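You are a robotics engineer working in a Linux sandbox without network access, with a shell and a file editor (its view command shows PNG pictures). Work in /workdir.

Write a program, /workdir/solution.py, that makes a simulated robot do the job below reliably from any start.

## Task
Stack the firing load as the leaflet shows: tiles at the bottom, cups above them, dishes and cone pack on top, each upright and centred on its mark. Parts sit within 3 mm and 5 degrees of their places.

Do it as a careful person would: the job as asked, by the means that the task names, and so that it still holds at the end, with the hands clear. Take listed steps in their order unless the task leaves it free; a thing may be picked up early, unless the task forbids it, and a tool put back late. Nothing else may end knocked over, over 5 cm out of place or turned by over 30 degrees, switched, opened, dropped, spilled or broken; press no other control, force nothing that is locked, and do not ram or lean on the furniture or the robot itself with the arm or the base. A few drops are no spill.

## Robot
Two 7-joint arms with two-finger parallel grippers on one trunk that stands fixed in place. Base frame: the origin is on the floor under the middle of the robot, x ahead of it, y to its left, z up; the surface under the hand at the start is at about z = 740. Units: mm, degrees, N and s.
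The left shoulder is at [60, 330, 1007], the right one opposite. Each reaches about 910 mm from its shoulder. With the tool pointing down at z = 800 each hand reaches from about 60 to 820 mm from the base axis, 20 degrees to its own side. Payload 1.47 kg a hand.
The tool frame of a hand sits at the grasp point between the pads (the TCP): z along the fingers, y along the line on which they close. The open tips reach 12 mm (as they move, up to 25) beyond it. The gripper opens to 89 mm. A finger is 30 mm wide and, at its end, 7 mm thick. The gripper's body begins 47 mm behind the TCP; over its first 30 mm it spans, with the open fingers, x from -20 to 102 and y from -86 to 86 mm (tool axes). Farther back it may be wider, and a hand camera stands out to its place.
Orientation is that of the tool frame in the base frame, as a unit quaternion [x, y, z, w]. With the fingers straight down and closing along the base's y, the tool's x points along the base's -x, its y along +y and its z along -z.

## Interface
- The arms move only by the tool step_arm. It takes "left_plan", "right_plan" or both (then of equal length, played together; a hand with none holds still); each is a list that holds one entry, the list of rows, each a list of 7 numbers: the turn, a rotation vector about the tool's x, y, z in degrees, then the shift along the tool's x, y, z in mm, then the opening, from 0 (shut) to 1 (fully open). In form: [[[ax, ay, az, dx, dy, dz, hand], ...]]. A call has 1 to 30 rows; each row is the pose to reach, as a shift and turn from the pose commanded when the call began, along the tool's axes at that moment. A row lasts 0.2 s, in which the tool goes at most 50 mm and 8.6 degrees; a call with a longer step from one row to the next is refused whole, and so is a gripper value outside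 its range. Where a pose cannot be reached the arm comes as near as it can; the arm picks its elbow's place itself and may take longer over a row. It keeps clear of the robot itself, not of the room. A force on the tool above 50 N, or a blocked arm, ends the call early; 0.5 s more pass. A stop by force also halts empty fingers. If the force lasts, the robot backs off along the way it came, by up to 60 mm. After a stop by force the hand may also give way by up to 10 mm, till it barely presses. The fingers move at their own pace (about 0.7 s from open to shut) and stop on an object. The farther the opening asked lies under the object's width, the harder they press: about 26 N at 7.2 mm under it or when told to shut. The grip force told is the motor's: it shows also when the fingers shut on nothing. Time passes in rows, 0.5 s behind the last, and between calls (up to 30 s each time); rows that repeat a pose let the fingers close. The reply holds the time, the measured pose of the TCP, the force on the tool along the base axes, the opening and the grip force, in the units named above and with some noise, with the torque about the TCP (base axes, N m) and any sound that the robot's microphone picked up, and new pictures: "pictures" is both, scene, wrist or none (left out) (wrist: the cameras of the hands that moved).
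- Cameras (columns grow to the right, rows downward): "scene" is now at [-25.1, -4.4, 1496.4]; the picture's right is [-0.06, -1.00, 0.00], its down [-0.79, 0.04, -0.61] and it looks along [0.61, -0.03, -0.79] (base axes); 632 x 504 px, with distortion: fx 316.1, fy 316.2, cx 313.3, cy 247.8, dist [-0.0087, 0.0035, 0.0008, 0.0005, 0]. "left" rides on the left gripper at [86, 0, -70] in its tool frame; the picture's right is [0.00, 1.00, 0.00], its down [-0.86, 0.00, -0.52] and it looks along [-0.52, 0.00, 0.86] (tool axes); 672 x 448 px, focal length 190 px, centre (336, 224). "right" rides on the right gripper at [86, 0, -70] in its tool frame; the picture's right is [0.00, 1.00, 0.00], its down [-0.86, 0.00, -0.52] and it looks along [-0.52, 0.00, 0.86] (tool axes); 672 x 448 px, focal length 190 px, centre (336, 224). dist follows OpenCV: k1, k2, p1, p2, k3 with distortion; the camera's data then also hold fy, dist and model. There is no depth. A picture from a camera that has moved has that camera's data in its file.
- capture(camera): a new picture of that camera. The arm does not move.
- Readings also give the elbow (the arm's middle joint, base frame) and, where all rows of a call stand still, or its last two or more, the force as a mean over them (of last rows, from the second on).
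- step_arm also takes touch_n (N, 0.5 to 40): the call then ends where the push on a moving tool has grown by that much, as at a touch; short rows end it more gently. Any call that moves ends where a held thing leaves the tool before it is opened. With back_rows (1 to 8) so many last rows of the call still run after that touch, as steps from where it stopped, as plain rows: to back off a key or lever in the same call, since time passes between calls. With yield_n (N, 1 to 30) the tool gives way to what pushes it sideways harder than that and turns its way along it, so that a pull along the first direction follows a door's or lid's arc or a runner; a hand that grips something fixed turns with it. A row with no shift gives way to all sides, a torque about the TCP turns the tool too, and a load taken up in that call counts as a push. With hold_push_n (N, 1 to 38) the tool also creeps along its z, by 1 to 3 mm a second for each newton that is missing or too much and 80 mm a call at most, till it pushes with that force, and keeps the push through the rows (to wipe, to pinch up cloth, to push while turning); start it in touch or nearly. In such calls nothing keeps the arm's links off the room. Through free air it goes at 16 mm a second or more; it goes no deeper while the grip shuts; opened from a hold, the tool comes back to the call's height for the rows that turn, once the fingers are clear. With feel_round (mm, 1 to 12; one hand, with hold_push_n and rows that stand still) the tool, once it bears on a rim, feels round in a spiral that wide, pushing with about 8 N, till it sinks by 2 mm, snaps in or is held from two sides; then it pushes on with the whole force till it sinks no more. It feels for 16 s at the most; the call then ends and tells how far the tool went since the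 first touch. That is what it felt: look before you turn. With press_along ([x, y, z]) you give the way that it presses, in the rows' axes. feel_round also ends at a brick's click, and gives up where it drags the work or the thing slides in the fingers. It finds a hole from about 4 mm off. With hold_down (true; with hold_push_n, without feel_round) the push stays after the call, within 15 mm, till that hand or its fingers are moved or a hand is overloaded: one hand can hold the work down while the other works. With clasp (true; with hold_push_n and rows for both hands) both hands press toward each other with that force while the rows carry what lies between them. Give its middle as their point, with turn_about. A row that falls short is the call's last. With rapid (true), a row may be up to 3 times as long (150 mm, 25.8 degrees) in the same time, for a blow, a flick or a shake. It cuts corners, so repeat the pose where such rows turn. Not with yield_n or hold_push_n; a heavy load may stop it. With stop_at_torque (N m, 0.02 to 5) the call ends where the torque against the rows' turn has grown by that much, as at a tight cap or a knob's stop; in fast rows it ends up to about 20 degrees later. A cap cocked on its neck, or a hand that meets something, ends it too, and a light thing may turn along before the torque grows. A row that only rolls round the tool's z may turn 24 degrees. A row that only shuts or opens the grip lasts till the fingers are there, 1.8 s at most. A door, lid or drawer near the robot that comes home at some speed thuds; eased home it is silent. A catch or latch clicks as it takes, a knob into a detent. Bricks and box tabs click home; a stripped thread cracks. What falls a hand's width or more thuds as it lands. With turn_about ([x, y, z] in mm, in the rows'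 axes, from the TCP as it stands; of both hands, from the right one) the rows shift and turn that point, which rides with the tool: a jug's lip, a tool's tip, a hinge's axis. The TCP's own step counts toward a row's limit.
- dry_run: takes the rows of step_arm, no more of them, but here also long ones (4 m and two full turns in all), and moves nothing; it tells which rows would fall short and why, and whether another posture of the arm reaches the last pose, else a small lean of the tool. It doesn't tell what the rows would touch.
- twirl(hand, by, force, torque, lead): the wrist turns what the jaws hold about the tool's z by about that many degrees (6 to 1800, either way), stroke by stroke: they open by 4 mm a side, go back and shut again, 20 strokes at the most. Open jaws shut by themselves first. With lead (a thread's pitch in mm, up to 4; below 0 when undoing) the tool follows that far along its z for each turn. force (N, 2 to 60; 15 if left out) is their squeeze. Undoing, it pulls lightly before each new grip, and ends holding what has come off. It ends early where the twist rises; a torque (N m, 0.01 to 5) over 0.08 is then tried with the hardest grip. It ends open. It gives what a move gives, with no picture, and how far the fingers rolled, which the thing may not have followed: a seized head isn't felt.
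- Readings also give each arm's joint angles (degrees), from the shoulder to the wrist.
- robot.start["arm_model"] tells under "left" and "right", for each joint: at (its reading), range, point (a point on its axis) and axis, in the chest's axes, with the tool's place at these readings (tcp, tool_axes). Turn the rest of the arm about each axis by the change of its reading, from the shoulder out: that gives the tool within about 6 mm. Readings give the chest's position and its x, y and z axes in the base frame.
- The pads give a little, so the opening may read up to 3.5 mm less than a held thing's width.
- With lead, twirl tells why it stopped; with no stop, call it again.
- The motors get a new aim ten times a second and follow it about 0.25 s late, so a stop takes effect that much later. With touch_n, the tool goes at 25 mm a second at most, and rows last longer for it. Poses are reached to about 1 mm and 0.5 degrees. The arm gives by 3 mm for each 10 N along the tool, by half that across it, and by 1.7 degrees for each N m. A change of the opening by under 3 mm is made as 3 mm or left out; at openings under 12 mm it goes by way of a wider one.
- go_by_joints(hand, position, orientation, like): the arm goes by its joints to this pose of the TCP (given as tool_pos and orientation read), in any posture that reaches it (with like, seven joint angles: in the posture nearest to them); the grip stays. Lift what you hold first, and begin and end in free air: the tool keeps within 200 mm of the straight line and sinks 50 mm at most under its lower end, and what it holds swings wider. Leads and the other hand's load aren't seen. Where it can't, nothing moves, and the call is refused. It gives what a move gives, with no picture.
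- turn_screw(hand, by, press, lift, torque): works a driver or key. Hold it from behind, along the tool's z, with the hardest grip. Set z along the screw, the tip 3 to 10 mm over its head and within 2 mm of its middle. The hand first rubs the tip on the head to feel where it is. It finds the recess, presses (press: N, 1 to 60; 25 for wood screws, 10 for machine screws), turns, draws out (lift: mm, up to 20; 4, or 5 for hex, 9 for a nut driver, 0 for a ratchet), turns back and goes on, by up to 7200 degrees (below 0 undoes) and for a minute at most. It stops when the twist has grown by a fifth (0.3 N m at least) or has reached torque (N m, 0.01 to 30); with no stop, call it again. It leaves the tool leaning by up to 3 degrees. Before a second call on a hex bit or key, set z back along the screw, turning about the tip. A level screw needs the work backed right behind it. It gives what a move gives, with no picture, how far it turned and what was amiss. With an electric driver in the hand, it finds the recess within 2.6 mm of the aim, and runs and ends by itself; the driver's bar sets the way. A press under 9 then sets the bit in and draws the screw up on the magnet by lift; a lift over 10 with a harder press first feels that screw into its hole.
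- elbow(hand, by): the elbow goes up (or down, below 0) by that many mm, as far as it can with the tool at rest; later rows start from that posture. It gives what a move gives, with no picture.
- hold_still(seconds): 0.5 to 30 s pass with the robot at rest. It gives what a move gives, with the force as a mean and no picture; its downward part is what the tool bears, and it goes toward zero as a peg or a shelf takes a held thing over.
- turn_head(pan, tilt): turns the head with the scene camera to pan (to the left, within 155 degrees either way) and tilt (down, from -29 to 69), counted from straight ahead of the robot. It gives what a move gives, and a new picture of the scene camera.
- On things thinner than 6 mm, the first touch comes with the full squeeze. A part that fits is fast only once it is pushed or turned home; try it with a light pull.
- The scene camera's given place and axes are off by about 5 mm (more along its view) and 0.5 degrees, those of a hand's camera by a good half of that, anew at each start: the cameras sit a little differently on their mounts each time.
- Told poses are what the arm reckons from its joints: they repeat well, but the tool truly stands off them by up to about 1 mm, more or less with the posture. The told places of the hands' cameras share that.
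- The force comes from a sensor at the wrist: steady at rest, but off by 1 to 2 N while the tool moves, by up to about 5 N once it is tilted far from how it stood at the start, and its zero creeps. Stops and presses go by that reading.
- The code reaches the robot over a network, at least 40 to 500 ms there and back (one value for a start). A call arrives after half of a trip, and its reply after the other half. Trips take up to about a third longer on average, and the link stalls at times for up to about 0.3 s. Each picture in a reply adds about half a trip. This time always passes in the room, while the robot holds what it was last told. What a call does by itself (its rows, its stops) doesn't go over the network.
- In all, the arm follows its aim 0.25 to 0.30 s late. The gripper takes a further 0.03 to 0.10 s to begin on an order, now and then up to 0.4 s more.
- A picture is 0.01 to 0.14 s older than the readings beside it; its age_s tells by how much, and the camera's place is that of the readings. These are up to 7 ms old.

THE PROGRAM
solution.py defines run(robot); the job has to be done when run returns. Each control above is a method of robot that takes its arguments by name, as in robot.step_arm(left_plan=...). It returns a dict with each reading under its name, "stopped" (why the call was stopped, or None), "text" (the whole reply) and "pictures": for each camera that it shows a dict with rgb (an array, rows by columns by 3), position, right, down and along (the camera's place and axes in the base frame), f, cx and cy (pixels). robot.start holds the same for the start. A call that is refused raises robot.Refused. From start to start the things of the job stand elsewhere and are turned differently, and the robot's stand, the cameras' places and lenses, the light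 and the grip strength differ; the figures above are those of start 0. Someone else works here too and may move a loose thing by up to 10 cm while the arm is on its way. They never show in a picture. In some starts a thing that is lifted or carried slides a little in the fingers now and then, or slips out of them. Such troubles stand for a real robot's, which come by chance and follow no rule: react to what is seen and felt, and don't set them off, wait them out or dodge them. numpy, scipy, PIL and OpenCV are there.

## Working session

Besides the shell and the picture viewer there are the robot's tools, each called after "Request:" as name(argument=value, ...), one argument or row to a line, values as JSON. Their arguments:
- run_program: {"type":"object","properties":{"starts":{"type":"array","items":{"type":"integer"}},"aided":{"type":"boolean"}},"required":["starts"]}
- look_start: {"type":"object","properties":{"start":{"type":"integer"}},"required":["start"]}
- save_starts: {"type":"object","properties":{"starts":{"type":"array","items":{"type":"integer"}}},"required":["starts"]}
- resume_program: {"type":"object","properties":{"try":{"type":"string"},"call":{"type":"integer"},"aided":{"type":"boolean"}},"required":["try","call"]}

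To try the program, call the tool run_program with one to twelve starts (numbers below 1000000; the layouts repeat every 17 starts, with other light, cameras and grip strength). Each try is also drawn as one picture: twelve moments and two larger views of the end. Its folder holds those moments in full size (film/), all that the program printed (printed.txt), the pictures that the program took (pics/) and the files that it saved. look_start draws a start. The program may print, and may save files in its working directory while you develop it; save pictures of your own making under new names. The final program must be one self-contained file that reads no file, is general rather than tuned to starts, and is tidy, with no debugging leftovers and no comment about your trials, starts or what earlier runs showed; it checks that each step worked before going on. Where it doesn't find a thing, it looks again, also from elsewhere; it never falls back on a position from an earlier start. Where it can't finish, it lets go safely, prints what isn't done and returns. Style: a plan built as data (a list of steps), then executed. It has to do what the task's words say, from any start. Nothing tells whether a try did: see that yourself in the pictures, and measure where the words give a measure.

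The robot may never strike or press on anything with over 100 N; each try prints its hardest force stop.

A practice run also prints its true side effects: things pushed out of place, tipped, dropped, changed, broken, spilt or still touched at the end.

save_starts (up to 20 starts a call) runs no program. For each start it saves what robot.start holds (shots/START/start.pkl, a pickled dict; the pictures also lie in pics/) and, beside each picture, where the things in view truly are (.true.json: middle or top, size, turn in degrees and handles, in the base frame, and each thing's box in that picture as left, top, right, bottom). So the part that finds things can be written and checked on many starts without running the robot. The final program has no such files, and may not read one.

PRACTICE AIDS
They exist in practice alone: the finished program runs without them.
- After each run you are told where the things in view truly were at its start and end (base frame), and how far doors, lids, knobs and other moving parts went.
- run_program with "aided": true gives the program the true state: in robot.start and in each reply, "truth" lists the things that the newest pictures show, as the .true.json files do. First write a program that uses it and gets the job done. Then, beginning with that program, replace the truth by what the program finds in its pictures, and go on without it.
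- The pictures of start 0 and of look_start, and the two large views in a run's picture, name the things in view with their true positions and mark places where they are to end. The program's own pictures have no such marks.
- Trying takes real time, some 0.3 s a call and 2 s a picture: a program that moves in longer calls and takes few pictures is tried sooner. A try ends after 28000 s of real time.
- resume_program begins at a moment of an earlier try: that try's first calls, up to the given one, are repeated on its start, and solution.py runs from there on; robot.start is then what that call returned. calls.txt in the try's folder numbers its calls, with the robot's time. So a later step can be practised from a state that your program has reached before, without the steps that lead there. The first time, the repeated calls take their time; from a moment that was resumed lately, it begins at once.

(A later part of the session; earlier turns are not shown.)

```bash
cd /workdir && cat src/10_parts.py src/20_fit.py
```

```text
"""Stacks the kiln firing load as the leaflet shows it.

The parts are found with the cameras and measured by fitting their known outlines to the
pictures.  The job is a list of steps (see PLAN); each is carried out by looking, gripping,
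carrying, setting down by touch and looking again.  Lengths are in mm, angles in degrees.
"""
from collections import Counter
from dataclasses import dataclass, replace
from functools import cached_property, lru_cache
from itertools import islice, product, takewhile

import cv2
import numpy as np
from scipy.ndimage import gaussian_filter1d, maximum_filter1d
from scipy.spatial.transform import Rotation

# ------------------------------------------------------------------------------------------
# Poses: 4 x 4 matrices
# ------------------------------------------------------------------------------------------

UP = np.array([0.0, 0.0, 1.0])


def pose(position=(0, 0, 0), rotation=None):
    matrix = np.eye(4)
    matrix[:3, 3] = position
    if rotation is not None:
        matrix[:3, :3] = rotation
    return matrix


def turn(vector):
    return Rotation.from_rotvec(vector, degrees=True).as_matrix()


def turn_between(start, end):
    """The turn from one pose to another, as a rotation vector in the axes of the first."""
    return Rotation.from_matrix(start[:3, :3].T @ end[:3, :3]).as_rotvec(degrees=True)


def upright(x, y, z, yaw=0.0):
    return pose((x, y, z), turn(yaw * UP))


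def shifted(frame, by):
    return pose(by) @ frame


def nudged(frame, twist):
    """The pose after a shift and a turn about its own origin, both along the outer axes."""
    return pose(frame[:3, 3] + twist[:3], turn(twist[3:]) @ frame[:3, :3])


def apply(frame, points):
    return np.asarray(points, float) @ frame[:3, :3].T + frame[:3, 3]


def inverse(frame):
    return pose(-frame[:3, :3].T @ frame[:3, 3], frame[:3, :3].T)


def yaw_of(frame):
    return float(np.degrees(np.arctan2(frame[1, 0] - frame[0, 1], frame[0, 0] + frame[1, 1])))


def tilt_of(frame):
    return float(np.degrees(np.arccos(np.clip(frame[2, 2], -1, 1))))


def wrap(angle, period=360.0):
    return (angle + period / 2) % period - period / 2


def unit(vectors):
    return vectors / np.maximum(np.linalg.norm(vectors, axis=-1, keepdims=True), 1e-9)


def gap(a, b):
    """The level distance between two poses."""
    return float(np.linalg.norm(a[:2, 3] - b[:2, 3]))


# ------------------------------------------------------------------------------------------
# The parts of the kit.  A part's origin is the middle of its underside.
# ------------------------------------------------------------------------------------------

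RINGS = ((-59.0, 0.0), (59.0, 0.0))
RECTANGLE = (0.0, 53.0)
PEGS = ((-78.0, 54.0), (78.0, 54.0), (0.0, -54.0))
PEG_HEIGHT = 6.0
SPIGOT_HEIGHT = 16.0
PEG_RADIUS = 4.5

# Mixes of red, green and blue in which an edge stands out.
CHANNELS = {
    "light": (0.3, 0.5, 0.2),
    "green": (0.0, 0.6, 0.4),
    "warm": (1.5, 0.0, -1.5),
    "teal": (-1.0, 0.5, 0.5),
    "yellow": (0.5, 0.5, -1.0),
    "pink": (0.9, -1.5, 0.6),
    "brick": (0.6, -0.5, -0.65),
}

# Colours, as ranges of warmth, greenness and lightness: logarithms, against the bare table's.
COLOURS = {
    "table": ((-0.07, 0.07), (-0.035, 0.035), (-0.8, 0.25)),
    "clay": ((0.12, 0.43), (-0.02, 0.06), (-0.8, 0.7)),
    "white": ((-0.04, 0.18), (-0.05, 0.04), (0.3, 9.0)),
    "teal": ((-9.0, -0.07), (0.0, 9.0), (-9.0, 9.0)),
    "yellow": ((0.34, 9.0), (0.055, 9.0), (-9.0, 9.0)),
    "brick": ((0.36, 0.8), (-0.12, 0.0), (-0.9, 0.2)),
    "terracotta": ((0.37, 0.7), (-0.02, 0.05), (-0.8, 0.7)),
    "pink": ((0.05, 0.6), (-9.0, -0.06), (-0.6, 9.0)),
    "green": ((-9.0, 0.5), (0.03, 9.0), (-9.0, 9.0)),
}
COLOUR_BLUR = (0.02, 0.008, 0.05)


@dataclass(frozen=True)
class Solid:
    """An upright cylinder (half_y is None) or box in a part's axes."""
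    half_x: float
    half_y: float
    low: float
    high: float

    @property
    def narrow(self):
        return self.half_y or self.half_x

    def corners(self, grow=0.0):
        levels = (self.low, self.high + grow)
        if self.half_y is None:
            return np.vstack([ring(self.half_x + grow, z) for z in levels])
        x, y = self.half_x + grow, self.half_y + grow
        return np.vstack([area((-x, x), (-y, y), z) for z in levels])

    def distance(self, points):
        """How far points are from the solid; below zero inside it."""
        if self.half_y is None:
            side = np.hypot(points[..., 0], points[..., 1]) - self.half_x
        else:
            out_x, out_y = np.abs(points[..., 0]) - self.half_x, np.abs(points[..., 1]) - self.half_y
            side = np.hypot(np.maximum(out_x, 0), np.maximum(out_y, 0)) + np.minimum(np.maximum(out_x, out_y), 0)
        end = np.maximum(points[..., 2] - self.high, self.low - points[..., 2])
        return np.hypot(np.maximum(side, 0), np.maximum(end, 0)) + np.minimum(np.maximum(side, end), 0)

    def hides(self, points, eye, grow=0.0):
        """Which of the points the solid hides from the eye."""
        ray = eye - points
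        ray = np.where(np.abs(ray) < 1e-6, 1e-6, ray)
        slabs = [(2, self.low - grow, self.high + grow)]
        enter, leave = np.zeros(len(points)), np.ones(len(points))
        if self.half_y is None:
            a = (ray[:, :2] ** 2).sum(1)
            b = (ray[:, :2] * points[:, :2]).sum(1)
            c = (points[:, :2] ** 2).sum(1) - (self.half_x + grow) ** 2
            root = np.sqrt(np.maximum(b * b - a * c, 0))
            enter, leave = np.maximum(enter, (-b - root) / a), np.minimum(leave, (-b + root) / a)
        else:
            slabs += [(0, -self.half_x - grow, self.half_x + grow), (1, -self.half_y - grow, self.half_y + grow)]
        for axis, low, high in slabs:
            one, two = (low - points[:, axis]) / ray[:, axis], (high - points[:, axis]) / ray[:, axis]
            enter, leave = np.maximum(enter, np.minimum(one, two)), np.minimum(leave, np.maximum(one, two))
        return enter < leave


@dataclass
class Edge:
    """Points on an outline, with the way along it and the way across it to its outer side.

    Each cue is a channel and how it changes there: 'falls' or 'rises' going outward, 'line'
    for a thin dark stroke, 'any' where the background decides.
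    """
    points: np.ndarray
    along: np.ndarray
    outward: np.ndarray
    cues: tuple

    def only(self, keep):
        return Edge(self.points[keep], self.along[keep], self.outward[keep], self.cues)


@dataclass
class Patch:
    """Points in a part's axes that show a colour to the side that they face; with a weight below
    zero, that don't."""
    colour: str
    weight: float
    points: np.ndarray
    faces: tuple = (0.0, 0.0, 1.0)


def wall(colour, radius, levels, count):
    return Patch(colour, 1.0, np.vstack([ring(radius, z, count) for z in levels]), np.tile(spokes(count), (len(levels), 1)))


def sides(colour, weight, half_x, half_y, z):
    outline = rectangle((0, 0), half_x, half_y, z, 8.0)
    return Patch(colour, weight, outline.points, outline.outward)


def area(xs, ys, z):
    return np.stack(np.meshgrid(xs, ys, [z]), -1).reshape(-1, 3).astype(float)


def ring(radius, z, count=20):
    return radius * spokes(count) + z * UP


def spokes(count):
    angles = (np.arange(count) + 0.5) * 2 * np.pi / count
    return np.column_stack([np.cos(angles), np.sin(angles), np.zeros(count)])


def circle(centre, radius, count, *cues):
    outward = spokes(count)
    return Edge(np.asarray(centre, float) + radius * outward, np.cross(UP, outward), outward, cues)


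def polygon(corners, z, spacing, *cues, trim=3.0):
    """The sides of a level polygon whose corners are given anticlockwise."""
    points, along = [], []
    corners = np.column_stack([corners, np.full(len(corners), z)])
    for start, end in zip(corners, np.roll(corners, -1, axis=0)):
        length = np.linalg.norm(end - start)
        for step in np.linspace(trim, length - trim, max(2, int(length / spacing))):
            along.append((end - start) / length)
            points.append(start + step * along[-1])
    return Edge(np.array(points), np.array(along), np.cross(along, UP), cues)


def rectangle(centre, half_x, half_y, z, spacing, *cues):
    corners = np.array([(1, 1), (-1, 1), (-1, -1), (1, -1)]) * (half_x, half_y) + centre
    return polygon(corners, z, spacing, *cues)


def facing(edge, eye):
    return ((eye - edge.points) * edge.outward).sum(1) > 0


def brim(radius, z, side, eye, count, *cues):
    """Where the top (side 1) or the foot (side -1) of a cylinder shows against the background."""
    edge = circle((0, 0, z), radius, count, *cues)
    return edge.only(facing(edge, eye) != ((eye[2] - z) * side > 0))


def box_outline(halves, rounding, eye, spacing, *cues):
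    """The edges of a standing box with rounded edges that show against the background."""
    points, along, outward = [], [], []
    core = np.array(halves) - rounding
    for axis in range(3):
        way, one, two = np.roll(np.eye(3), -axis, axis=0)
        for faces in ((one, two), (one, -two), (-one, two), (-one, -two)):
            centre = halves[2] * UP + sum(faces) * core
            if np.prod(np.array(faces) @ (eye - centre)) < 0:
                out = unit(np.cross(way, eye - centre))
                out *= np.sign(out @ sum(faces))
                steps = np.linspace(-core[axis], core[axis], int(2 * core[axis] / spacing) + 1)
                points += [centre + rounding * out + step * way for step in steps]
                along += [way] * len(steps)
                outward += [out] * len(steps)
    return Edge(np.array(points), np.array(along), np.array(outward), cues)


def flanks(radius, low, high, eye, count, *cues):
    """The two lines along which the side of a cylinder turns out of sight."""
    distance = np.hypot(eye[0], eye[1])
    angles = np.arctan2(eye[1], eye[0]) + np.array([-1, 1]) * np.arccos(min(radius / max(distance, 1e-6), 1))
    outward = np.repeat(np.column_stack([np.cos(angles), np.sin(angles), (0, 0)]), count, axis=0)
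    points = radius * outward + np.outer(np.tile(np.linspace(low, high, count), 2), UP)
    edge = Edge(points, np.tile(UP, (2 * count, 1)), outward, cues)
    return edge.only(np.full(2 * count, distance > 1.3 * radius))


class Kind:
    """A sort of part: its solids, colours and outlines, and how it is gripped."""
    name = ""
    solids = ()
    patches = ()          # level patches by which it is known where it stands upright
    skin = ()             # patches all over it, by which it is known however it lies
    signals = ()          # colours that give it away
    symmetry = 360.0      # the turn after which it looks the same; 0 for a round part
    grip_turns = ()       # yaws of the hand against the part's; any for a round part
    tip_height = 2.0      # of the fingertips over its underside when gripped
    room = 9.0            # between each open finger and the part
    max_lean = 30.0
    engages = 0.0         # how far what it is put on sticks into it

    @property
    def height(self):
        return self.solids[-1].high

    @property
    def middle(self):
        return self.solids[0].high / 2 * UP

    @property
    def steadiness(self):
        """From how far tilted it falls back on its underside."""
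        return np.degrees(np.arctan2(self.solids[0].narrow, self.middle[2]))

    @property
    def overlap(self):
        """How far it can slide down before it leaves the fingers."""
        return self.solids[0].high - self.tip_height

    @property
    def lead(self):
        """From how high it is lowered slowly."""
        return max(self.height - self.tip_height - 3.0, 18.0)

    def corners(self):
        return np.vstack([solid.corners() for solid in self.solids])

    def width(self, yaw):
        """Across the part, for a hand at that yaw against it."""
        return 2 * (self.solids[0].half_x if abs(wrap(yaw, 180.0)) > 45 else self.solids[0].narrow)

    def rest(self, turned):
        """Its pose when it rests on a level plane, turned by that vector, with its body over the origin."""
        frame = pose(rotation=turn(turned))
        x, y, _ = apply(frame, self.middle)
        return shifted(frame, (-x, -y, -apply(frame, self.corners())[:, 2].min()))

    def edges(self, eye):
        raise NotImplementedError


class Shelf(Kind):
    grip_turns, tip_height, room, max_lean, engages = (0.0, 180.0), 2.0, 7.0, 20.0, SPIGOT_HEIGHT
    signals = ("white",)

    def __init__(self, name, half_x, half_y, thickness, slotted):
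        self.name = name
        self.solids = (Solid(half_x, half_y, 0.0, thickness),)
        slots = area((-12, -4, 4, 12), (-24.5, 24.5), thickness / 2 if slotted else thickness)
        self.patches = (
            Patch("white", 0.2, area((-78, -59, -40, 40, 59, 78), (-16, 0, 16), thickness)),
            Patch("white", 0.15, area((-20, -10, 0, 10, 20), (49, 57), thickness)),
            Patch("clay", 0.15, area((-22, -14, 14, 22), (-49, -57), thickness)),
            Patch("clay", 0.2, area((-90, -62, -44, 44, 62, 90), (-64, -44, 44, 64), thickness)),
            Patch("table" if slotted else "clay", 0.15, slots),
            Patch("clay" if slotted else "table", -0.3, slots),
            Patch("table", 0.15, rectangle((0, 0), half_x + 9, half_y + 9, thickness, 15.0).points))
        self.skin = (
            Patch("white", 1.0, area((-87, -72, -46, -28, 28, 46, 72, 87), (-34, -12, 12, 34), thickness)),
            Patch("white", 2.0, area((-23, 0, 23), (46, 60), thickness)),
            Patch("clay", 1.0, area((-92, -60, -33, 33, 60, 92), (-67, -41, 41, 67), thickness)),
            Patch("clay", 2.0, area((-20, 20), (-60, -46, -8, 8), thickness)),
            Patch("clay", -1.0, area((-70, -45, 45, 70), (0,), thickness)))
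        self.marks = [circle((*centre, thickness), 27.3, 48, ("green", "line")) for centre in RINGS]
        self.marks.append(rectangle(RECTANGLE, 27.9, 11.4, thickness, 4.0, ("green", "line")))
        self.marks.append(rectangle((0, 0), half_x - 0.3, half_y - 0.3, thickness, 8.0, ("light", "falls")))
        if slotted:
            self.marks += [rectangle((0, y), 23.0, 12.4, thickness, 5.0, ("light", "rises")) for y in (-24.5, 24.5)]

    def width(self, yaw):
        """Across the bar between the slots."""
        return 24.0

    def edges(self, eye):
        return self.marks


class Prop(Kind):
    symmetry, engages, signals = 0.0, PEG_HEIGHT, ("clay",)

    def __init__(self, name, shoulder):
        self.name, self.shoulder = name, shoulder
        self.solids = (Solid(12.0, None, 0.0, shoulder), Solid(PEG_RADIUS, None, shoulder, shoulder + SPIGOT_HEIGHT))
        self.tip_height = max(4.0, shoulder - 36.0)
        levels = (4.0, shoulder / 2, shoulder - 2.0)
        self.patches = (*(Patch("clay", weight, ring(7.0, z, 8)) for z, weight in zip(levels, (0.4, 0.3, 0.6))),
                        *(Patch("clay", -0.35, ring(21.0, z)) for z in levels),
< truncated lines 377-459 >
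...75.0, 14.0, slotted=False)
SHELF = Shelf("slotted shelf", 95.0, 70.0, 10.0, slotted=True)
SHORT_PROP = Prop("short prop", 26.0)
TALL_PROP = Prop("tall prop", 56.0)
CUP = Pot("cup", 23.0, 44.0, "teal", 9.0)
DISH = Pot("dish", 27.0, 20.0, "yellow", 3.0)
TILE = Tile()
CONES = ConePack()
KIT = {BASE: 1, SHELF: 2, SHORT_PROP: 3, TALL_PROP: 3, TILE: 2, CUP: 2, DISH: 2, CONES: 1}


@dataclass(eq=False)
class Thing:
    """A part and where it is believed to be."""
    kind: Kind
    pose: np.ndarray

    @property
    def fallen(self):
        return tilt_of(self.pose) > 1.0

    @property
    def middle(self):
        return apply(self.pose, self.kind.middle)

    @property
    def top(self):
        return float(apply(self.pose, self.kind.corners())[:, 2].max())

    def bears(self, other):
        """Whether the other thing is over this one."""
        x, y, z = apply(inverse(self.pose), other.middle)
        return z > self.kind.height and self.kind.solids[0].distance(np.array([x, y, 0.0])) < 8.0


# ------------------------------------------------------------------------------------------
# Pictures, and fitting a part's outlines to them
# ------------------------------------------------------------------------------------------

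SLIDE = np.eye(6)[[0, 1]]
SLIDE_AND_TURN = np.eye(6)[[0, 1, 5]]
LEVEL = np.eye(6)[[0, 1, 5, 2]]
FREE = np.eye(6)
PROFILE_STEP = 0.5


class Picture:
    """A picture with its camera.  `mount` is shared by all pictures of one camera: the shift
    and turn, in the camera's axes, by which it truly stands off its told pose."""

    def __init__(self, data, mount, hand=None, blockers=()):
        self.rgb = np.asarray(data["rgb"], np.uint8)[..., :3]
        self.focal = np.array([data["f"], data.get("fy", data["f"])], float)
        self.centre = np.array([data["cx"], data["cy"]], float)
        self.lens = np.array([[self.focal[0], 0, self.centre[0]], [0, self.focal[1], self.centre[1]], [0, 0, 1]])
        if data.get("dist") is not None:
            self.rgb = cv2.undistort(self.rgb, self.lens, np.asarray(data["dist"], float))
        left, _, right = np.linalg.svd(np.column_stack([data["right"], data["down"], data["along"]]))
        self.told = pose(data["position"], left @ right)
        self.mount, self.hand, self.blockers = mount, hand, blockers
        self.height, self.width = self.rgb.shape[:2]

    @property
    def camera(self):
        return self.told @ pose(self.mount[:3], turn(self.mount[3:]))

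    @property
    def eye(self):
        return self.camera[:3, 3]

    def project(self, points):
        local = apply(inverse(self.camera), points)
        return local[..., :2] / np.maximum(local[..., 2:], 1e-3) * self.focal + self.centre

    def ground(self, pixels, z):
        """Where the rays through the pixels meet a level plane."""
        flat = (np.asarray(pixels, float) - self.centre) / self.focal
        rays = np.concatenate([flat, np.ones(flat.shape[:-1] + (1,))], -1) @ self.camera[:3, :3].T
        return self.eye + rays * (z - self.eye[2]) / np.minimum(rays[..., 2:], -1e-3)

    def blank(self, image, corners):
        """Sets to zero the pixels on which a convex body with these corners shows."""
        if apply(inverse(self.camera), corners)[:, 2].min() > 5.0:
            cv2.fillConvexPoly(image, cv2.convexHull(np.round(self.project(corners)).astype(np.int32)), 0)

    @cached_property
    def bricks(self):
        """The brick channel, without the shelf's thin red lines."""
        image = self.rgb.astype(np.float32) @ np.array(CHANNELS["brick"], np.float32)
        return cv2.morphologyEx(blur(image, 0.5), cv2.MORPH_OPEN, np.ones((5, 5)))

    def read(self, channel, pixels):
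        return sample(self.bricks, pixels) if channel == "brick" else sample(self.rgb, pixels) @ CHANNELS[channel]

    def sees(self, points, others=(), margin=3.0):
        """Which points are in the picture and hidden neither by the hand nor by other things."""
        pixels = self.project(points)
        seen = (pixels > margin).all(1) & (pixels < (self.width - margin, self.height - margin)).all(1)
        screens = list(self.blockers) + [(t.pose, solid) for t in others for solid in t.kind.solids]
        eye = self.eye
        for frame, solid in screens:
            back = inverse(frame)
            seen &= ~solid.hides(apply(back, points), apply(back, eye), -0.3)
        return seen


def sample(image, pixels, border=cv2.BORDER_REPLICATE):
    pixels = np.asarray(pixels, np.float32)
    return cv2.remap(image, pixels[..., 0], pixels[..., 1], cv2.INTER_LINEAR, borderMode=border)


class Trace:
    """The visible outline points of a part in one picture, and how much the picture looks like
    the edge in question at each offset across the outline."""

    def __init__(self, picture, kind, frame, others, span):
        self.picture = picture
        eye = apply(inverse(frame), picture.eye)
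        edges = [e for e in kind.edges(eye) if len(e.points)]
        local = np.vstack([e.points for e in edges])
        group = np.concatenate([np.full(len(e.points), i) for i, e in enumerate(edges)])
        points = apply(frame, local)
        along = np.vstack([e.along for e in edges]) @ frame[:3, :3].T
        outward = np.vstack([e.outward for e in edges]) @ frame[:3, :3].T
        seen = picture.sees(points + 0.8 * outward * (1, 1, 0) + 0.5 * UP, others)
        for solid in kind.solids if len(kind.solids) > 1 else ():
            seen &= ~solid.hides(local, eye, -1.5)
        self.total = len(local)
        self.local, points, group = local[seen], points[seen], group[seen]
        self.pixels = picture.project(points)
        tangent = unit(picture.project(points + 0.1 * along[seen]) - self.pixels)
        self.normal = tangent[:, ::-1] * (1, -1)
        away = ((picture.project(points + 0.1 * outward[seen]) - self.pixels) * self.normal).sum(1)
        self.normal *= np.where(away < 0, -1.0, 1.0)[:, None]
        half = int(np.ceil(span / PROFILE_STEP)) + 6
        offsets = np.arange(-half, half + 1) * PROFILE_STEP
        response = np.zeros((len(points), len(offsets)))
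        for index, edge in enumerate(edges):
            rows = group == index
            if rows.any():
                line = self.pixels[rows, None] + offsets[:, None] * self.normal[rows, None]
                lines = [line + side * tangent[rows, None] for side in (-1, 0, 1)]
                response[rows] = np.max([self.respond(sum(picture.read(channel, l) for l in lines) / 3, style)
                                         for channel, style in edge.cues], axis=0)
        self.offsets, self.response = offsets[5:-5], response[:, 5:-5]

    @staticmethod
    def respond(profile, style):
        if style == "line":
            return 6.0 * gaussian_filter1d(profile, 2.0, order=2)
        slope = 2.0 * gaussian_filter1d(profile, 1.6, order=1)
        return {"rises": slope, "falls": -slope, "any": np.abs(slope)}[style]

    def across(self, frame):
        """How far the outline points lie across the traced outline when the part has that pose."""
        return ((self.picture.project(apply(frame, self.local)) - self.pixels) * self.normal).sum(1)

    def slopes(self, frame, twists):
        return np.column_stack([(self.across(nudged(frame, 0.01 * t)) - self.across(frame)) / 0.01 for t in twists])

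    def peaks(self, within):
        """Offset and weight of the best edge near each point."""
        response = self.response
        summit = np.zeros_like(response, bool)
        summit[:, 1:-1] = (response[:, 1:-1] >= response[:, :-2]) & (response[:, 1:-1] > response[:, 2:])
        merit = np.where(summit, np.sqrt(np.maximum(response, 0)), 0) * np.exp(-0.5 * (self.offsets / within) ** 2)
        best = np.clip(merit.argmax(1), 1, len(self.offsets) - 2)
        rows = np.arange(len(best))
        before, top, after = (response[rows, best + i] for i in (-1, 0, 1))
        fine = np.clip(0.5 * (before - after) / np.minimum(before - 2 * top + after, -1e-6), -1, 1)
        return self.offsets[best] + PROFILE_STEP * fine, np.where(summit[rows, best], edge_weight(top), 0.0)


def edge_weight(response):
    strength = np.maximum(response, 0) ** 2
    return strength / (strength + 3.0 ** 2)


@dataclass
class Fit:
    pose: np.ndarray
    match: float      # the share of the visible outline that lies on an edge in the pictures
    seen: float       # how many whole outlines' worth was visible

    def good(self, match=0.5, seen=0.3):
        return self.match >= match and self.seen >= seen


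def search(kind, frame, pictures, twists, spans, others=()):
    """The pose, on a grid along the twists, at which the outlines meet the most edges."""
    axes = [np.linspace(-span, span, 2 * min(int(np.ceil(span / 0.7)), 14 if len(spans) < 3 else 9) + 1)
            for span in spans]
    grid = np.stack(np.meshgrid(*axes, indexing="ij"), -1).reshape(-1, len(axes))
    score = -0.5 * ((grid / spans) ** 2).sum(1)
    for picture in pictures:
        scale = picture.focal[0] / np.linalg.norm(picture.eye - frame[:3, 3])
        trace = Trace(picture, kind, frame, others, 2.5 * scale * max(spans) + 2)
        if len(trace.local):
            merit = maximum_filter1d(np.log1p(np.maximum(trace.response, 0) ** 2 / 9.0), 2, axis=1)
            moves = (trace.slopes(frame, twists) @ grid.T - trace.offsets[0]) / PROFILE_STEP
            columns = np.clip(np.ceil(moves), 0, len(trace.offsets) - 1).astype(int)
            score += np.take_along_axis(merit, columns, 1).sum(0)
    return nudged(frame, grid[score.argmax()] @ twists)


def fit(kind, frame, pictures, twists=None, spans=None, others=(), stiffness=0.02):
    """Moves a part along the given twists till its outlines lie on the pictures' edges.
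    With spans, it first searches that far along each of the leading twists."""
    if twists is None:
        twists = SLIDE_AND_TURN if kind.symmetry else SLIDE
    if spans is not None:
        spans = np.array(spans[:len(twists)], float)
        frame = search(kind, frame, pictures, twists[:len(spans)], spans, others)
    moved = np.zeros(len(twists))
    for within in (2.0, 1.5, 1.0, 1.0):
        traces = [Trace(picture, kind, frame, others, 3.0) for picture in pictures]
        seen = sum(len(t.local) / t.total for t in traces)
        traces = [t for t in traces if len(t.local)]
        if not traces:
            return Fit(frame, 0.0, 0.0)
        offsets, weights = (np.concatenate(part) for part in zip(*(t.peaks(within) for t in traces)))
        slopes = np.vstack([t.slopes(frame, twists) for t in traces])
        step = robust_step(slopes, offsets, weights, within / 2, np.ones(len(twists)) * stiffness, moved)
        frame, moved = nudged(frame, step @ twists), moved + step
    match = np.mean((np.abs(offsets - slopes @ step) < 0.9) * np.minimum(2 * weights, 1))
    return Fit(frame, float(match), seen)


def fit_freely(kind, frame, pictures, others):
    """Fits a part that may lie anyhow, from a pose a few mm and degrees off."""
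    for spans in ((5.0, 9.0), (3.0, 5.0)):
        arm = frame[:3, :3] @ kind.middle
        axes = frame[:3, :3].T if kind.symmetry else frame[:3, :2].T
        turns = np.array([(*np.cross(arm, np.radians(axis)), *axis) for axis in axes])
        frame = search(kind, frame, pictures, FREE[:3], np.full(3, spans[0]), others)
        frame = search(kind, frame, pictures, turns, np.full(len(turns), spans[1] / (2 if kind is SHELF else 1)), others)
        found = fit(kind, frame, pictures, np.vstack([FREE[:3], turns]), None, others)
        frame = found.pose
    return found


def robust_step(slopes, offsets, weights, scale, stiffness, moved):
    """Least squares that discounts outliers, with a spring on each unknown."""
    step = np.zeros(slopes.shape[1])
    for _ in range(5):
        trust = weights / (1 + ((offsets - slopes @ step) / scale) ** 2)
        step = np.linalg.solve(slopes.T @ (trust[:, None] * slopes) + np.diag(stiffness),
                               slopes.T @ (trust * offsets) - stiffness * moved)
    return step


def calibrate(pictures, shelves, table_z):
    """Finds how the cameras truly sit on the hands, and the table's height, from the shelves as
    seen in many poses.  Moves the mounts and the shelves, and returns the height."""
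    mounts = list({id(p.mount): p.mount for p in pictures}.values())
    first_shelf, first_picture = 1 + 6 * len(mounts), 1 + 6 * len(mounts) + 3 * len(shelves)
    spread = [0.7] + [4.0, 4.0, 4.0, 0.5, 0.5, 0.5] * len(mounts) + [20.0] * 3 * len(shelves) + [0.3] * 3 * len(pictures)
    stiffness = 0.6 / np.square(spread)
    moved = np.zeros(len(spread))
    for span, within in ((10.0, None), (6.0, None), (4.0, 2.0), (3.0, 1.5), (3.0, 1.0), (3.0, 1.0)):
        rows, offsets, weights = [], [], []
        for p, picture in enumerate(pictures):
            m = next(i for i, mount in enumerate(mounts) if mount is picture.mount)
            for s, shelf in enumerate(shelves):
                others = [other for other in shelves if other is not shelf]
                frame = shelf.pose
                if within is None:
                    alone = fit(shelf.kind, frame, [picture], LEVEL, (span, span, 2.0), others)
                    if not alone.good(0.6, 0.4):
                        continue
                    frame = alone.pose
                trace = Trace(picture, shelf.kind, frame, others, 4.0)
                if len(trace.local) < 0.3 * trace.total:
                    continue
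                offset, weight = trace.peaks(within or 1.0)
                if np.mean((np.abs(offset) < 2.0) * weight) < 0.35:
                    continue
                here = trace.across(shelf.pose)
                slopes = trace.slopes(shelf.pose, FREE)
                row = np.zeros((len(offset), len(spread)))
                row[:, 0] = slopes[:, 2]
                for i in range(6):
                    picture.mount[i] += 0.01
                    row[:, 1 + 6 * m + i] = (trace.across(shelf.pose) - here) / 0.01
                    picture.mount[i] -= 0.01
                row[:, first_shelf + 3 * s:first_shelf + 3 * s + 3] = slopes[:, [0, 1, 5]]
                row[:, first_picture + 3 * p:first_picture + 3 * p + 3] = slopes[:, :3]
                rows.append(row)
                offsets.append(offset - here)
                weights.append(weight)
        if not rows:
            break
        step = robust_step(np.vstack(rows), np.concatenate(offsets), np.concatenate(weights),
                           (within or 6.0) / 2, stiffness, moved)
        moved[:first_picture] += step[:first_picture]
        table_z += step[0]
        for m, mount in enumerate(mounts):
            mount += step[1 + 6 * m:7 + 6 * m]
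        for s, shelf in enumerate(shelves):
            shelf.pose = nudged(shelf.pose, [*step[first_shelf + 3 * s:first_shelf + 3 * s + 3], step[0]] @ LEVEL)
    note("calibrated", table_z, *mounts, len(rows), step[first_picture:].std())  # DBG
    return table_z
```

```bash
cd /workdir && sed -n 370,462p src/10_parts.py; cat src/30_hand.py
```

```text
    def __init__(self, name, shoulder):
        self.name, self.shoulder = name, shoulder
        self.solids = (Solid(12.0, None, 0.0, shoulder), Solid(PEG_RADIUS, None, shoulder, shoulder + SPIGOT_HEIGHT))
        self.tip_height = max(4.0, shoulder - 36.0)
        levels = (4.0, shoulder / 2, shoulder - 2.0)
        self.patches = (*(Patch("clay", weight, ring(7.0, z, 8)) for z, weight in zip(levels, (0.4, 0.3, 0.6))),
                        *(Patch("clay", -0.35, ring(21.0, z)) for z in levels),
                        Patch("clay", -0.3, ring(7.0, shoulder + 28.0, 8)))
        self.skin = (wall("clay", 11.5, np.linspace(1.0, shoulder - 1.0, 5), 12), wall("clay", 3.5, shoulder + np.array([7, 11, 15]), 6),
                     Patch("clay", 1.0, ring(10.0, shoulder, 8)), Patch("clay", 1.0, ring(10.0, 0.0, 8), -UP))

    def edges(self, eye):
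        body, spigot = self.solids
        hue, shade = ("warm", "falls"), ("light", "any")
        shoulder = circle((0, 0, body.high - 0.3), body.half_x - 0.3, 28, shade)
        return [brim(body.half_x, 0.2, -1, eye, 28, hue, shade),
                brim(body.half_x, body.high - 0.3, 1, eye, 28, hue, shade),
                shoulder.only(np.full(28, eye[2] > body.high)),
                brim(spigot.half_x - 1.1, spigot.high - 0.3, 1, eye, 14, shade),
                flanks(body.half_x, 2.0, body.high - 1.5, eye, int(body.high / 3), hue, shade),
                flanks(spigot.half_x, spigot.low + 2.0, spigot.high - 2.5, eye, 5, shade)]


class Pot(Kind):
    symmetry = 0.0

    def __init__(self, name, radius, height, colour, tip_height):
        self.name, self.colour, self.tip_height = name, colour, tip_height
        self.solids = (Solid(radius, None, 0.0, height),)
        self.signals = (colour,)
        self.patches = (Patch(colour, 1.3, ring(radius - 2.0, height)), Patch(colour, -1.0, ring(8.0, height, 8)),
                        Patch(colour, -0.4, ring(radius + 12.0, height)))
        self.skin = (wall(colour, radius - 1.0, np.linspace(5.0, height - 1.0, int(height / 10)), 14),
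                     Patch(colour, 1.0, ring(radius - 2.0, height)), Patch(colour, -1.0, ring(radius - 9.0, height, 10)),
                     Patch(colour, 1.0, np.vstack([ring(radius - 6.0, 0.0, 14), ring(8.0, 0.0, 6)]), -UP))

    def edges(self, eye):
        radius, height = self.solids[0].half_x, self.height
        cue, taper = (self.colour, "falls"), 0.02 * height
        from_the_side = abs(eye[2]) < 0.5 * np.hypot(eye[0], eye[1])
        foot = (radius - 6.0, 0.8) if from_the_side else (radius - 1.1 - taper, 4.6 + 2 * taper)
        inner = circle((0, 0, height - 0.2), radius - 3.7, 40, (self.colour, "rises"))
        return [brim(*foot, -1, eye, 40, cue),
                brim(radius - 0.2, height + 0.2, 1, eye, 40, cue),
                inner.only(np.full(40, eye[2] > height + 0.15 * np.hypot(eye[0], eye[1]))),
                flanks(radius - taper, 8.0, height - 2.0, eye, int(height / 5), cue)]


class Tile(Kind):
    name, symmetry, grip_turns, tip_height, max_lean = "tile", 90.0, (0.0, 90.0, 180.0, 270.0), 2.2, 25.0
    solids = (Solid(23.0, 23.0, 0.0, 9.0),)
    signals = ("pink", "terracotta")
    patches = (Patch("pink", 0.6, ring(9.5, 9.0)), Patch("white", 0.4, area((-18, 18), (-18, 18), 9.0)),
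               Patch("white", -0.4, rectangle((0, 0), 28.0, 28.0, 9.0, 8.0).points))
    skin = (Patch("pink", 2.0, np.vstack([ring(7.5, 9.0, 8), ring(12.0, 9.0, 12)])),
            Patch("white", 2.0, area((-21, -15, 15, 21), (-21, -15, 15, 21), 9.0)),
            Patch("terracotta", 2.0, area((-21.5, -12, 0, 12, 21.5), (-21.5, -12, 0, 12, 21.5), 0.0), -UP),
            sides("terracotta", 0.2, 23.0, 23.0, 4.0))

    def __init__(self):
        angles = np.arange(16) * np.pi / 8
        radii = np.tile((18.3, 13.6), 8)
        star = np.column_stack([radii * np.cos(angles), radii * np.sin(angles)])
        self.marks = [rectangle((0, 0), 23.0, 23.0, self.height, 3.5, ("light", "falls")),
                      polygon(star, self.height, 2.5, ("pink", "falls"), trim=2.3),
                      circle((0, 0, self.height), 4.6, 12, ("yellow", "falls"))]

    def edges(self, eye):
        rise = unit(eye - self.middle)[2]
        cues = [("warm", "falls")] + [("light", "falls")] * int(rise > 0)
        return self.marks if rise > 0.3 else [box_outline((23.0, 23.0, 4.5), 0.8, eye, 3.0, *cues)]


class ConePack(Kind):
    name, grip_turns, tip_height, max_lean = "cone pack", (0.0, 90.0, 180.0, 270.0), 2.5, 25.0
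    solids = (Solid(24.0, 9.0, 0.0, 12.0), Solid(18.0, 3.0, 12.0, 36.0))
    signals = ("brick",)
    patches = (Patch("brick", 0.8, area(np.linspace(-20, 20, 9), (-5, 5), 6.0)),
               Patch("brick", -0.8, rectangle((0, 0), 32.0, 17.0, 6.0, 6.0).points),
               Patch("pink", 0.25, area((-15,), (0,), 19.0)), Patch("green", 0.25, area((15,), (0,), 19.0)))
    skin = (Patch("brick", 1.0, area((-22, -8, 8, 22), (-6, 6), 12.0)), Patch("brick", 1.0, area((-22, -8, 8, 22), (-6, 6), 0.0), -UP),
            sides("brick", 1.0, 24.0, 9.0, 3.0), sides("brick", 1.0, 24.0, 9.0, 9.0),
            *(Patch(colour, 1.0, ring(1.0, 0.0, 6) + (x, 0, z), spokes(6) + UP)
              for colour, x in (("pink", -15), ("green", 15)) for z in (17, 22)))

    def edges(self, eye):
        return [box_outline((24.0, 9.0, 5.9), 3.2, eye, 2.2, ("brick", "falls"))]


BASE = Shelf("bottom shelf", 100.0, 75.0, 14.0, slotted=False)
SHELF = Shelf("slotted shelf", 95.0, 70.0, 10.0, slotted=True)
SHORT_PROP = Prop("short prop", 26.0)
TALL_PROP = Prop("tall prop", 56.0)
# ------------------------------------------------------------------------------------------
# The hands
# ------------------------------------------------------------------------------------------

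FULL_OPENING = 88.7
FINGERS_DOWN = np.diag([-1.0, 1.0, -1.0])
CAMERA = (86.0, 0.0, -70.0)   # in the tool's axes
ARM_LENGTH = 649.0            # from the shoulder to the wrist, stretched
WRIST_BACK, WRIST_ASIDE = 247.0, 76.0
ROLL_RANGE = (-8.0, 325.0)    # of the hand's yaw against the bearing from its shoulder
EASY_POSTURE = [-100.0, 35.0, 120.0, 120.0, -25.0, 85.0, -135.0]   # in it no joint's stop limits the reach ahead


class Setback(Exception):
    """Something did not go as it should; the step is begun anew after a fresh look."""


def tool_axes(yaw, lean=0.0):
    """Fingers down, leaning about the closing line; above zero the camera's side goes down."""
    return turn(yaw * UP) @ FINGERS_DOWN @ turn((0, -lean, 0))


def tool_yaw(frame):
    return yaw_of(frame[:3, :3] @ FINGERS_DOWN)


def tip_reach(opening):
    """How far the fingertips reach beyond the TCP; they swing on links."""
    return np.sqrt(55.0 ** 2 - (opening / 2 - 8.9) ** 2) - 29.6


def gripper_boxes(opening):
    """The gripper as boxes in the tool's axes: (x from, x to, y from, y to, z from, z to)."""
    tip, inner = tip_reach(opening), opening / 2
    finger = [(-15.0, 15.0, inner, inner + 7.0, tip - 38.0, tip),
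              (-9.0, 9.0, inner + 7.0, inner + 13.0, tip - 38.0, tip - 9.0),
              (-15.0, 15.0, inner + 2.0, inner + 22.0, tip - 60.0, tip - 38.0),
              (-15.0, 15.0, inner + 22.0, inner + 36.0, tip - 70.0, tip - 50.0)]
    mirrored = [(x0, x1, -y1, -y0, z0, z1) for x0, x1, y0, y1, z0, z1 in finger]
    return finger + mirrored + [(-22.0, 26.0, -inner - 44.0, inner + 44.0, -77.0, -47.0)]


@lru_cache(maxsize=64)
def gripper_points(opening):
    """Points all over the gripper, its camera and the wrist behind them."""
    boxes = gripper_boxes(opening) + [(26.0, 104.0, -26.0, 26.0, -77.0, -47.0),
                                      (26.0, 114.0, -24.0, 24.0, -110.0, -77.0),
                                      (-24.0, 24.0, -72.0, 72.0, -110.0, -77.0)]
    points = [ring(42.0, -80.0, 12)] + [ring(58.0, -back, 24) for back in (80.0, 115.0, 160.0, 220.0, 290.0)]
    for box in boxes:
        spacing = 8.0 if box[5] > -40 else 16.0 if box[5] > -60 else 32.0
        axes = [np.linspace(box[i], box[i + 1], int((box[i + 1] - box[i]) / spacing) + 2) for i in (0, 2, 4)]
        grid = np.stack(np.meshgrid(*axes), -1).reshape(-1, 3)
        on_edge = (np.isclose(grid, box[0::2]) | np.isclose(grid, box[1::2]))
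        points.append(grid[(on_edge.sum(1) > 1) | np.isclose(grid[:, 2], box[5])])
    return np.vstack(points)


class Hand:
    """One arm: its readings, straight moves of its tool, its grip and its camera."""

    def __init__(self, robot, name):
        self.robot, self.name = robot, name
        self.side = 1.0 if name == "left" else -1.0
        self.mount = np.zeros(6)
        self.asked = FULL_OPENING
        self.read(robot.start)
        self.aim = self.pose
        chest = pose(robot.start["chest position"], np.array(robot.start["chest axes"], float).T)
        self.shoulder = apply(chest, robot.start["arm_model"][name]["point"][0])
        self.held = None        # the thing in the fingers
        self.in_hand = None     # its pose in the tool's axes
        self.held_width = 0.0
        self.taken_from = None
        self.missed = []        # poses that the tool did not get to
        self.eased = False

    def read(self, reply):
        self.pose = pose(reply[self.name + "_tool_pos"],
                         Rotation.from_quat(reply[self.name + "_orientation"]).as_matrix())
        self.opening = float(reply[self.name + "_gripper_width"])
        self.force = np.array(reply[self.name + "_wrist_force"], float)
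        self.joints = list(reply[self.name + "_joint angles"])
        self.stopped = reply.get("stopped")

    @property
    def cramped(self):
        """Whether the arm may be in a posture in which a joint's stop limits its reach."""
        return not self.eased or self.joints[1] < 0 < self.joints[0] or self.joints[5] < 0

    @property
    def holding(self):
        return self.held is not None and abs(self.opening - self.held_width) < 4.0

    @property
    def load(self):
        """The pose of what it holds."""
        return self.pose @ self.in_hand

    def bringing(self, target, height):
        """The tool's pose when what it holds is that high over the target."""
        return shifted(target, height * UP) @ inverse(self.in_hand)

    def picture(self, data):
        blockers = []
        for x0, x1, y0, y1, z0, z1 in gripper_boxes(self.opening):
            frame = self.pose @ pose(((x0 + x1) / 2, (y0 + y1) / 2, 0))
            blockers.append((frame, Solid((x1 - x0) / 2 + 1.0, (y1 - y0) / 2 + 1.0, z0 - 1.0, z1 + 1.0)))
        return Picture(data, self.mount, self, blockers)

    def look(self):
        return self.picture(self.robot.capture(camera=self.name)["pictures"][self.name])

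    def roll(self, frame):
        """The tool's yaw, unwrapped in the way that the wrist turns."""
        bearing = np.degrees(np.arctan2(*(frame[:2, 3] - self.shoulder[:2])[::-1]))
        middle = np.mean(ROLL_RANGE)
        against = wrap(self.side * (tool_yaw(frame) - bearing) - middle) + middle
        return bearing + self.side * against, against

    def spare_reach(self, frame):
        """By how much the arm could still stretch at this pose; below zero it is out of reach."""
        if not ROLL_RANGE[0] <= self.roll(frame)[1] <= ROLL_RANGE[1]:
            return -1000.0
        to_wrist = frame[:3, 3] - WRIST_BACK * frame[:3, 2] - self.shoulder
        along = to_wrist @ frame[:3, 2]
        aside = np.linalg.norm(to_wrist - along * frame[:3, 2]) - WRIST_ASIDE
        return ARM_LENGTH - float(np.hypot(along, aside))

    def row(self, frame):
        shift = apply(inverse(self.aim), frame[:3, 3])
        return [*map(float, turn_between(self.aim, frame)), *map(float, shift), float(self.asked / FULL_OPENING)]

    def reaches(self, *frames):
        """Asks the robot whether the tool would get through these poses."""
        way = [f for a, b in zip((self.aim, *frames), frames) for f in self.between(a, b, 400.0, 60.0)]
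        try:
            return "fall short" not in self.robot.dry_run(**{self.name + "_plan": [[self.row(f) for f in way]]})["text"]
        except self.robot.Refused:
            return False

    def between(self, start, end, speed, spin):
        """Poses, one a row, on the straight way from one pose to another."""
        yaws = self.roll(start)[0], self.roll(end)[0]
        tilts = [turn(-yaw * UP) @ frame[:3, :3] for yaw, frame in zip(yaws, (start, end))]
        swing = Rotation.from_matrix(tilts[0].T @ tilts[1]).as_rotvec(degrees=True)
        shift = end[:3, 3] - start[:3, 3]
        angle = np.hypot(yaws[1] - yaws[0], np.linalg.norm(swing))
        count = int(np.ceil(max(np.linalg.norm(shift) / speed, angle / spin, 1e-6)))
        return [pose(start[:3, 3] + t * shift, turn((yaws[0] + t * (yaws[1] - yaws[0])) * UP) @ tilts[0] @ turn(t * swing))
                for t in np.arange(1, count + 1) / count]

    def play(self, frames, **options):
        """Runs through the poses; False if the robot ended the move early."""
        while frames:
            rows = list(takewhile(lambda row: np.linalg.norm(row[:3]) < 160, map(self.row, frames[:30])))
            self.read(self.robot.step_arm(**{self.name + "_plan": [rows]}, **options))
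            reached, frames = frames[len(rows) - 1], frames[len(rows):]
            error = np.concatenate([self.pose[:3, 3] - reached[:3, 3], reached[:3, :3] @ turn_between(reached, self.pose)])
            if self.stopped:
                note(self.name, "stopped:", self.stopped, self.pose[:3, 3], self.force)  # DBG
                self.aim = self.pose
                return False
            # Rows count from the pose last asked for, so only a part of the error is taken over.
            self.aim = nudged(reached, 0.4 * error)
            if np.linalg.norm(error[:3]) > 5 or np.linalg.norm(error[3:]) > 3:
                note(self.name, "fell short", error)  # DBG
                self.aim, self.stopped, self.eased = self.pose, "it fell short", False
                return False
        return True

    def move(self, *targets, speed=35.0, spin=7.5, **options):
        frames, start = [], self.aim
        for target in targets:
            frames += self.between(start, target, speed, spin)
            start = target
        return self.play(frames + [start], **options)

    def go(self, *targets, **options):
        if not self.move(*targets, **options):
            if self.holding or not self.held:
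                self.missed.append(targets[-1])
            raise Setback(f"the {self.name} hand stopped on its way: {self.stopped}")

    def ease(self, frame):
        """Goes by the joints to a pose in free air, and takes up the easy posture there."""
        self.read(self.robot.go_by_joints(hand=self.name, position=frame[:3, 3].tolist(), like=EASY_POSTURE,
                                          orientation=Rotation.from_matrix(frame[:3, :3]).as_quat().tolist()))
        self.aim, self.eased = self.pose, True

    def settle(self, target, within=0.45):
        """Goes to a pose nearby, and corrects till it is there."""
        for _ in range(4):
            self.go(target, speed=8.0, spin=2.0)
            if gap(self.pose, target) < within and np.linalg.norm(turn_between(self.pose, target)) < 0.4:
                return

    def grip(self, opening):
        self.asked = float(np.clip(opening, 0, FULL_OPENING))
        return self.play([self.aim] * 2)

    def renew_hold(self):
        """Reads the grip anew.  A part that has slid down may still hang by its thin upper end."""
        self.grip(0.0)
        if not self.holding and self.opening > 3.0:
            tips = apply(self.pose, tip_reach(self.opening) * UP)[2]
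            shoulder = apply(self.load, self.held.kind.solids[0].high * UP)[2]
            self.in_hand = inverse(self.pose) @ shifted(self.load, (tips - shoulder) * UP)
            self.held_width = self.opening
```

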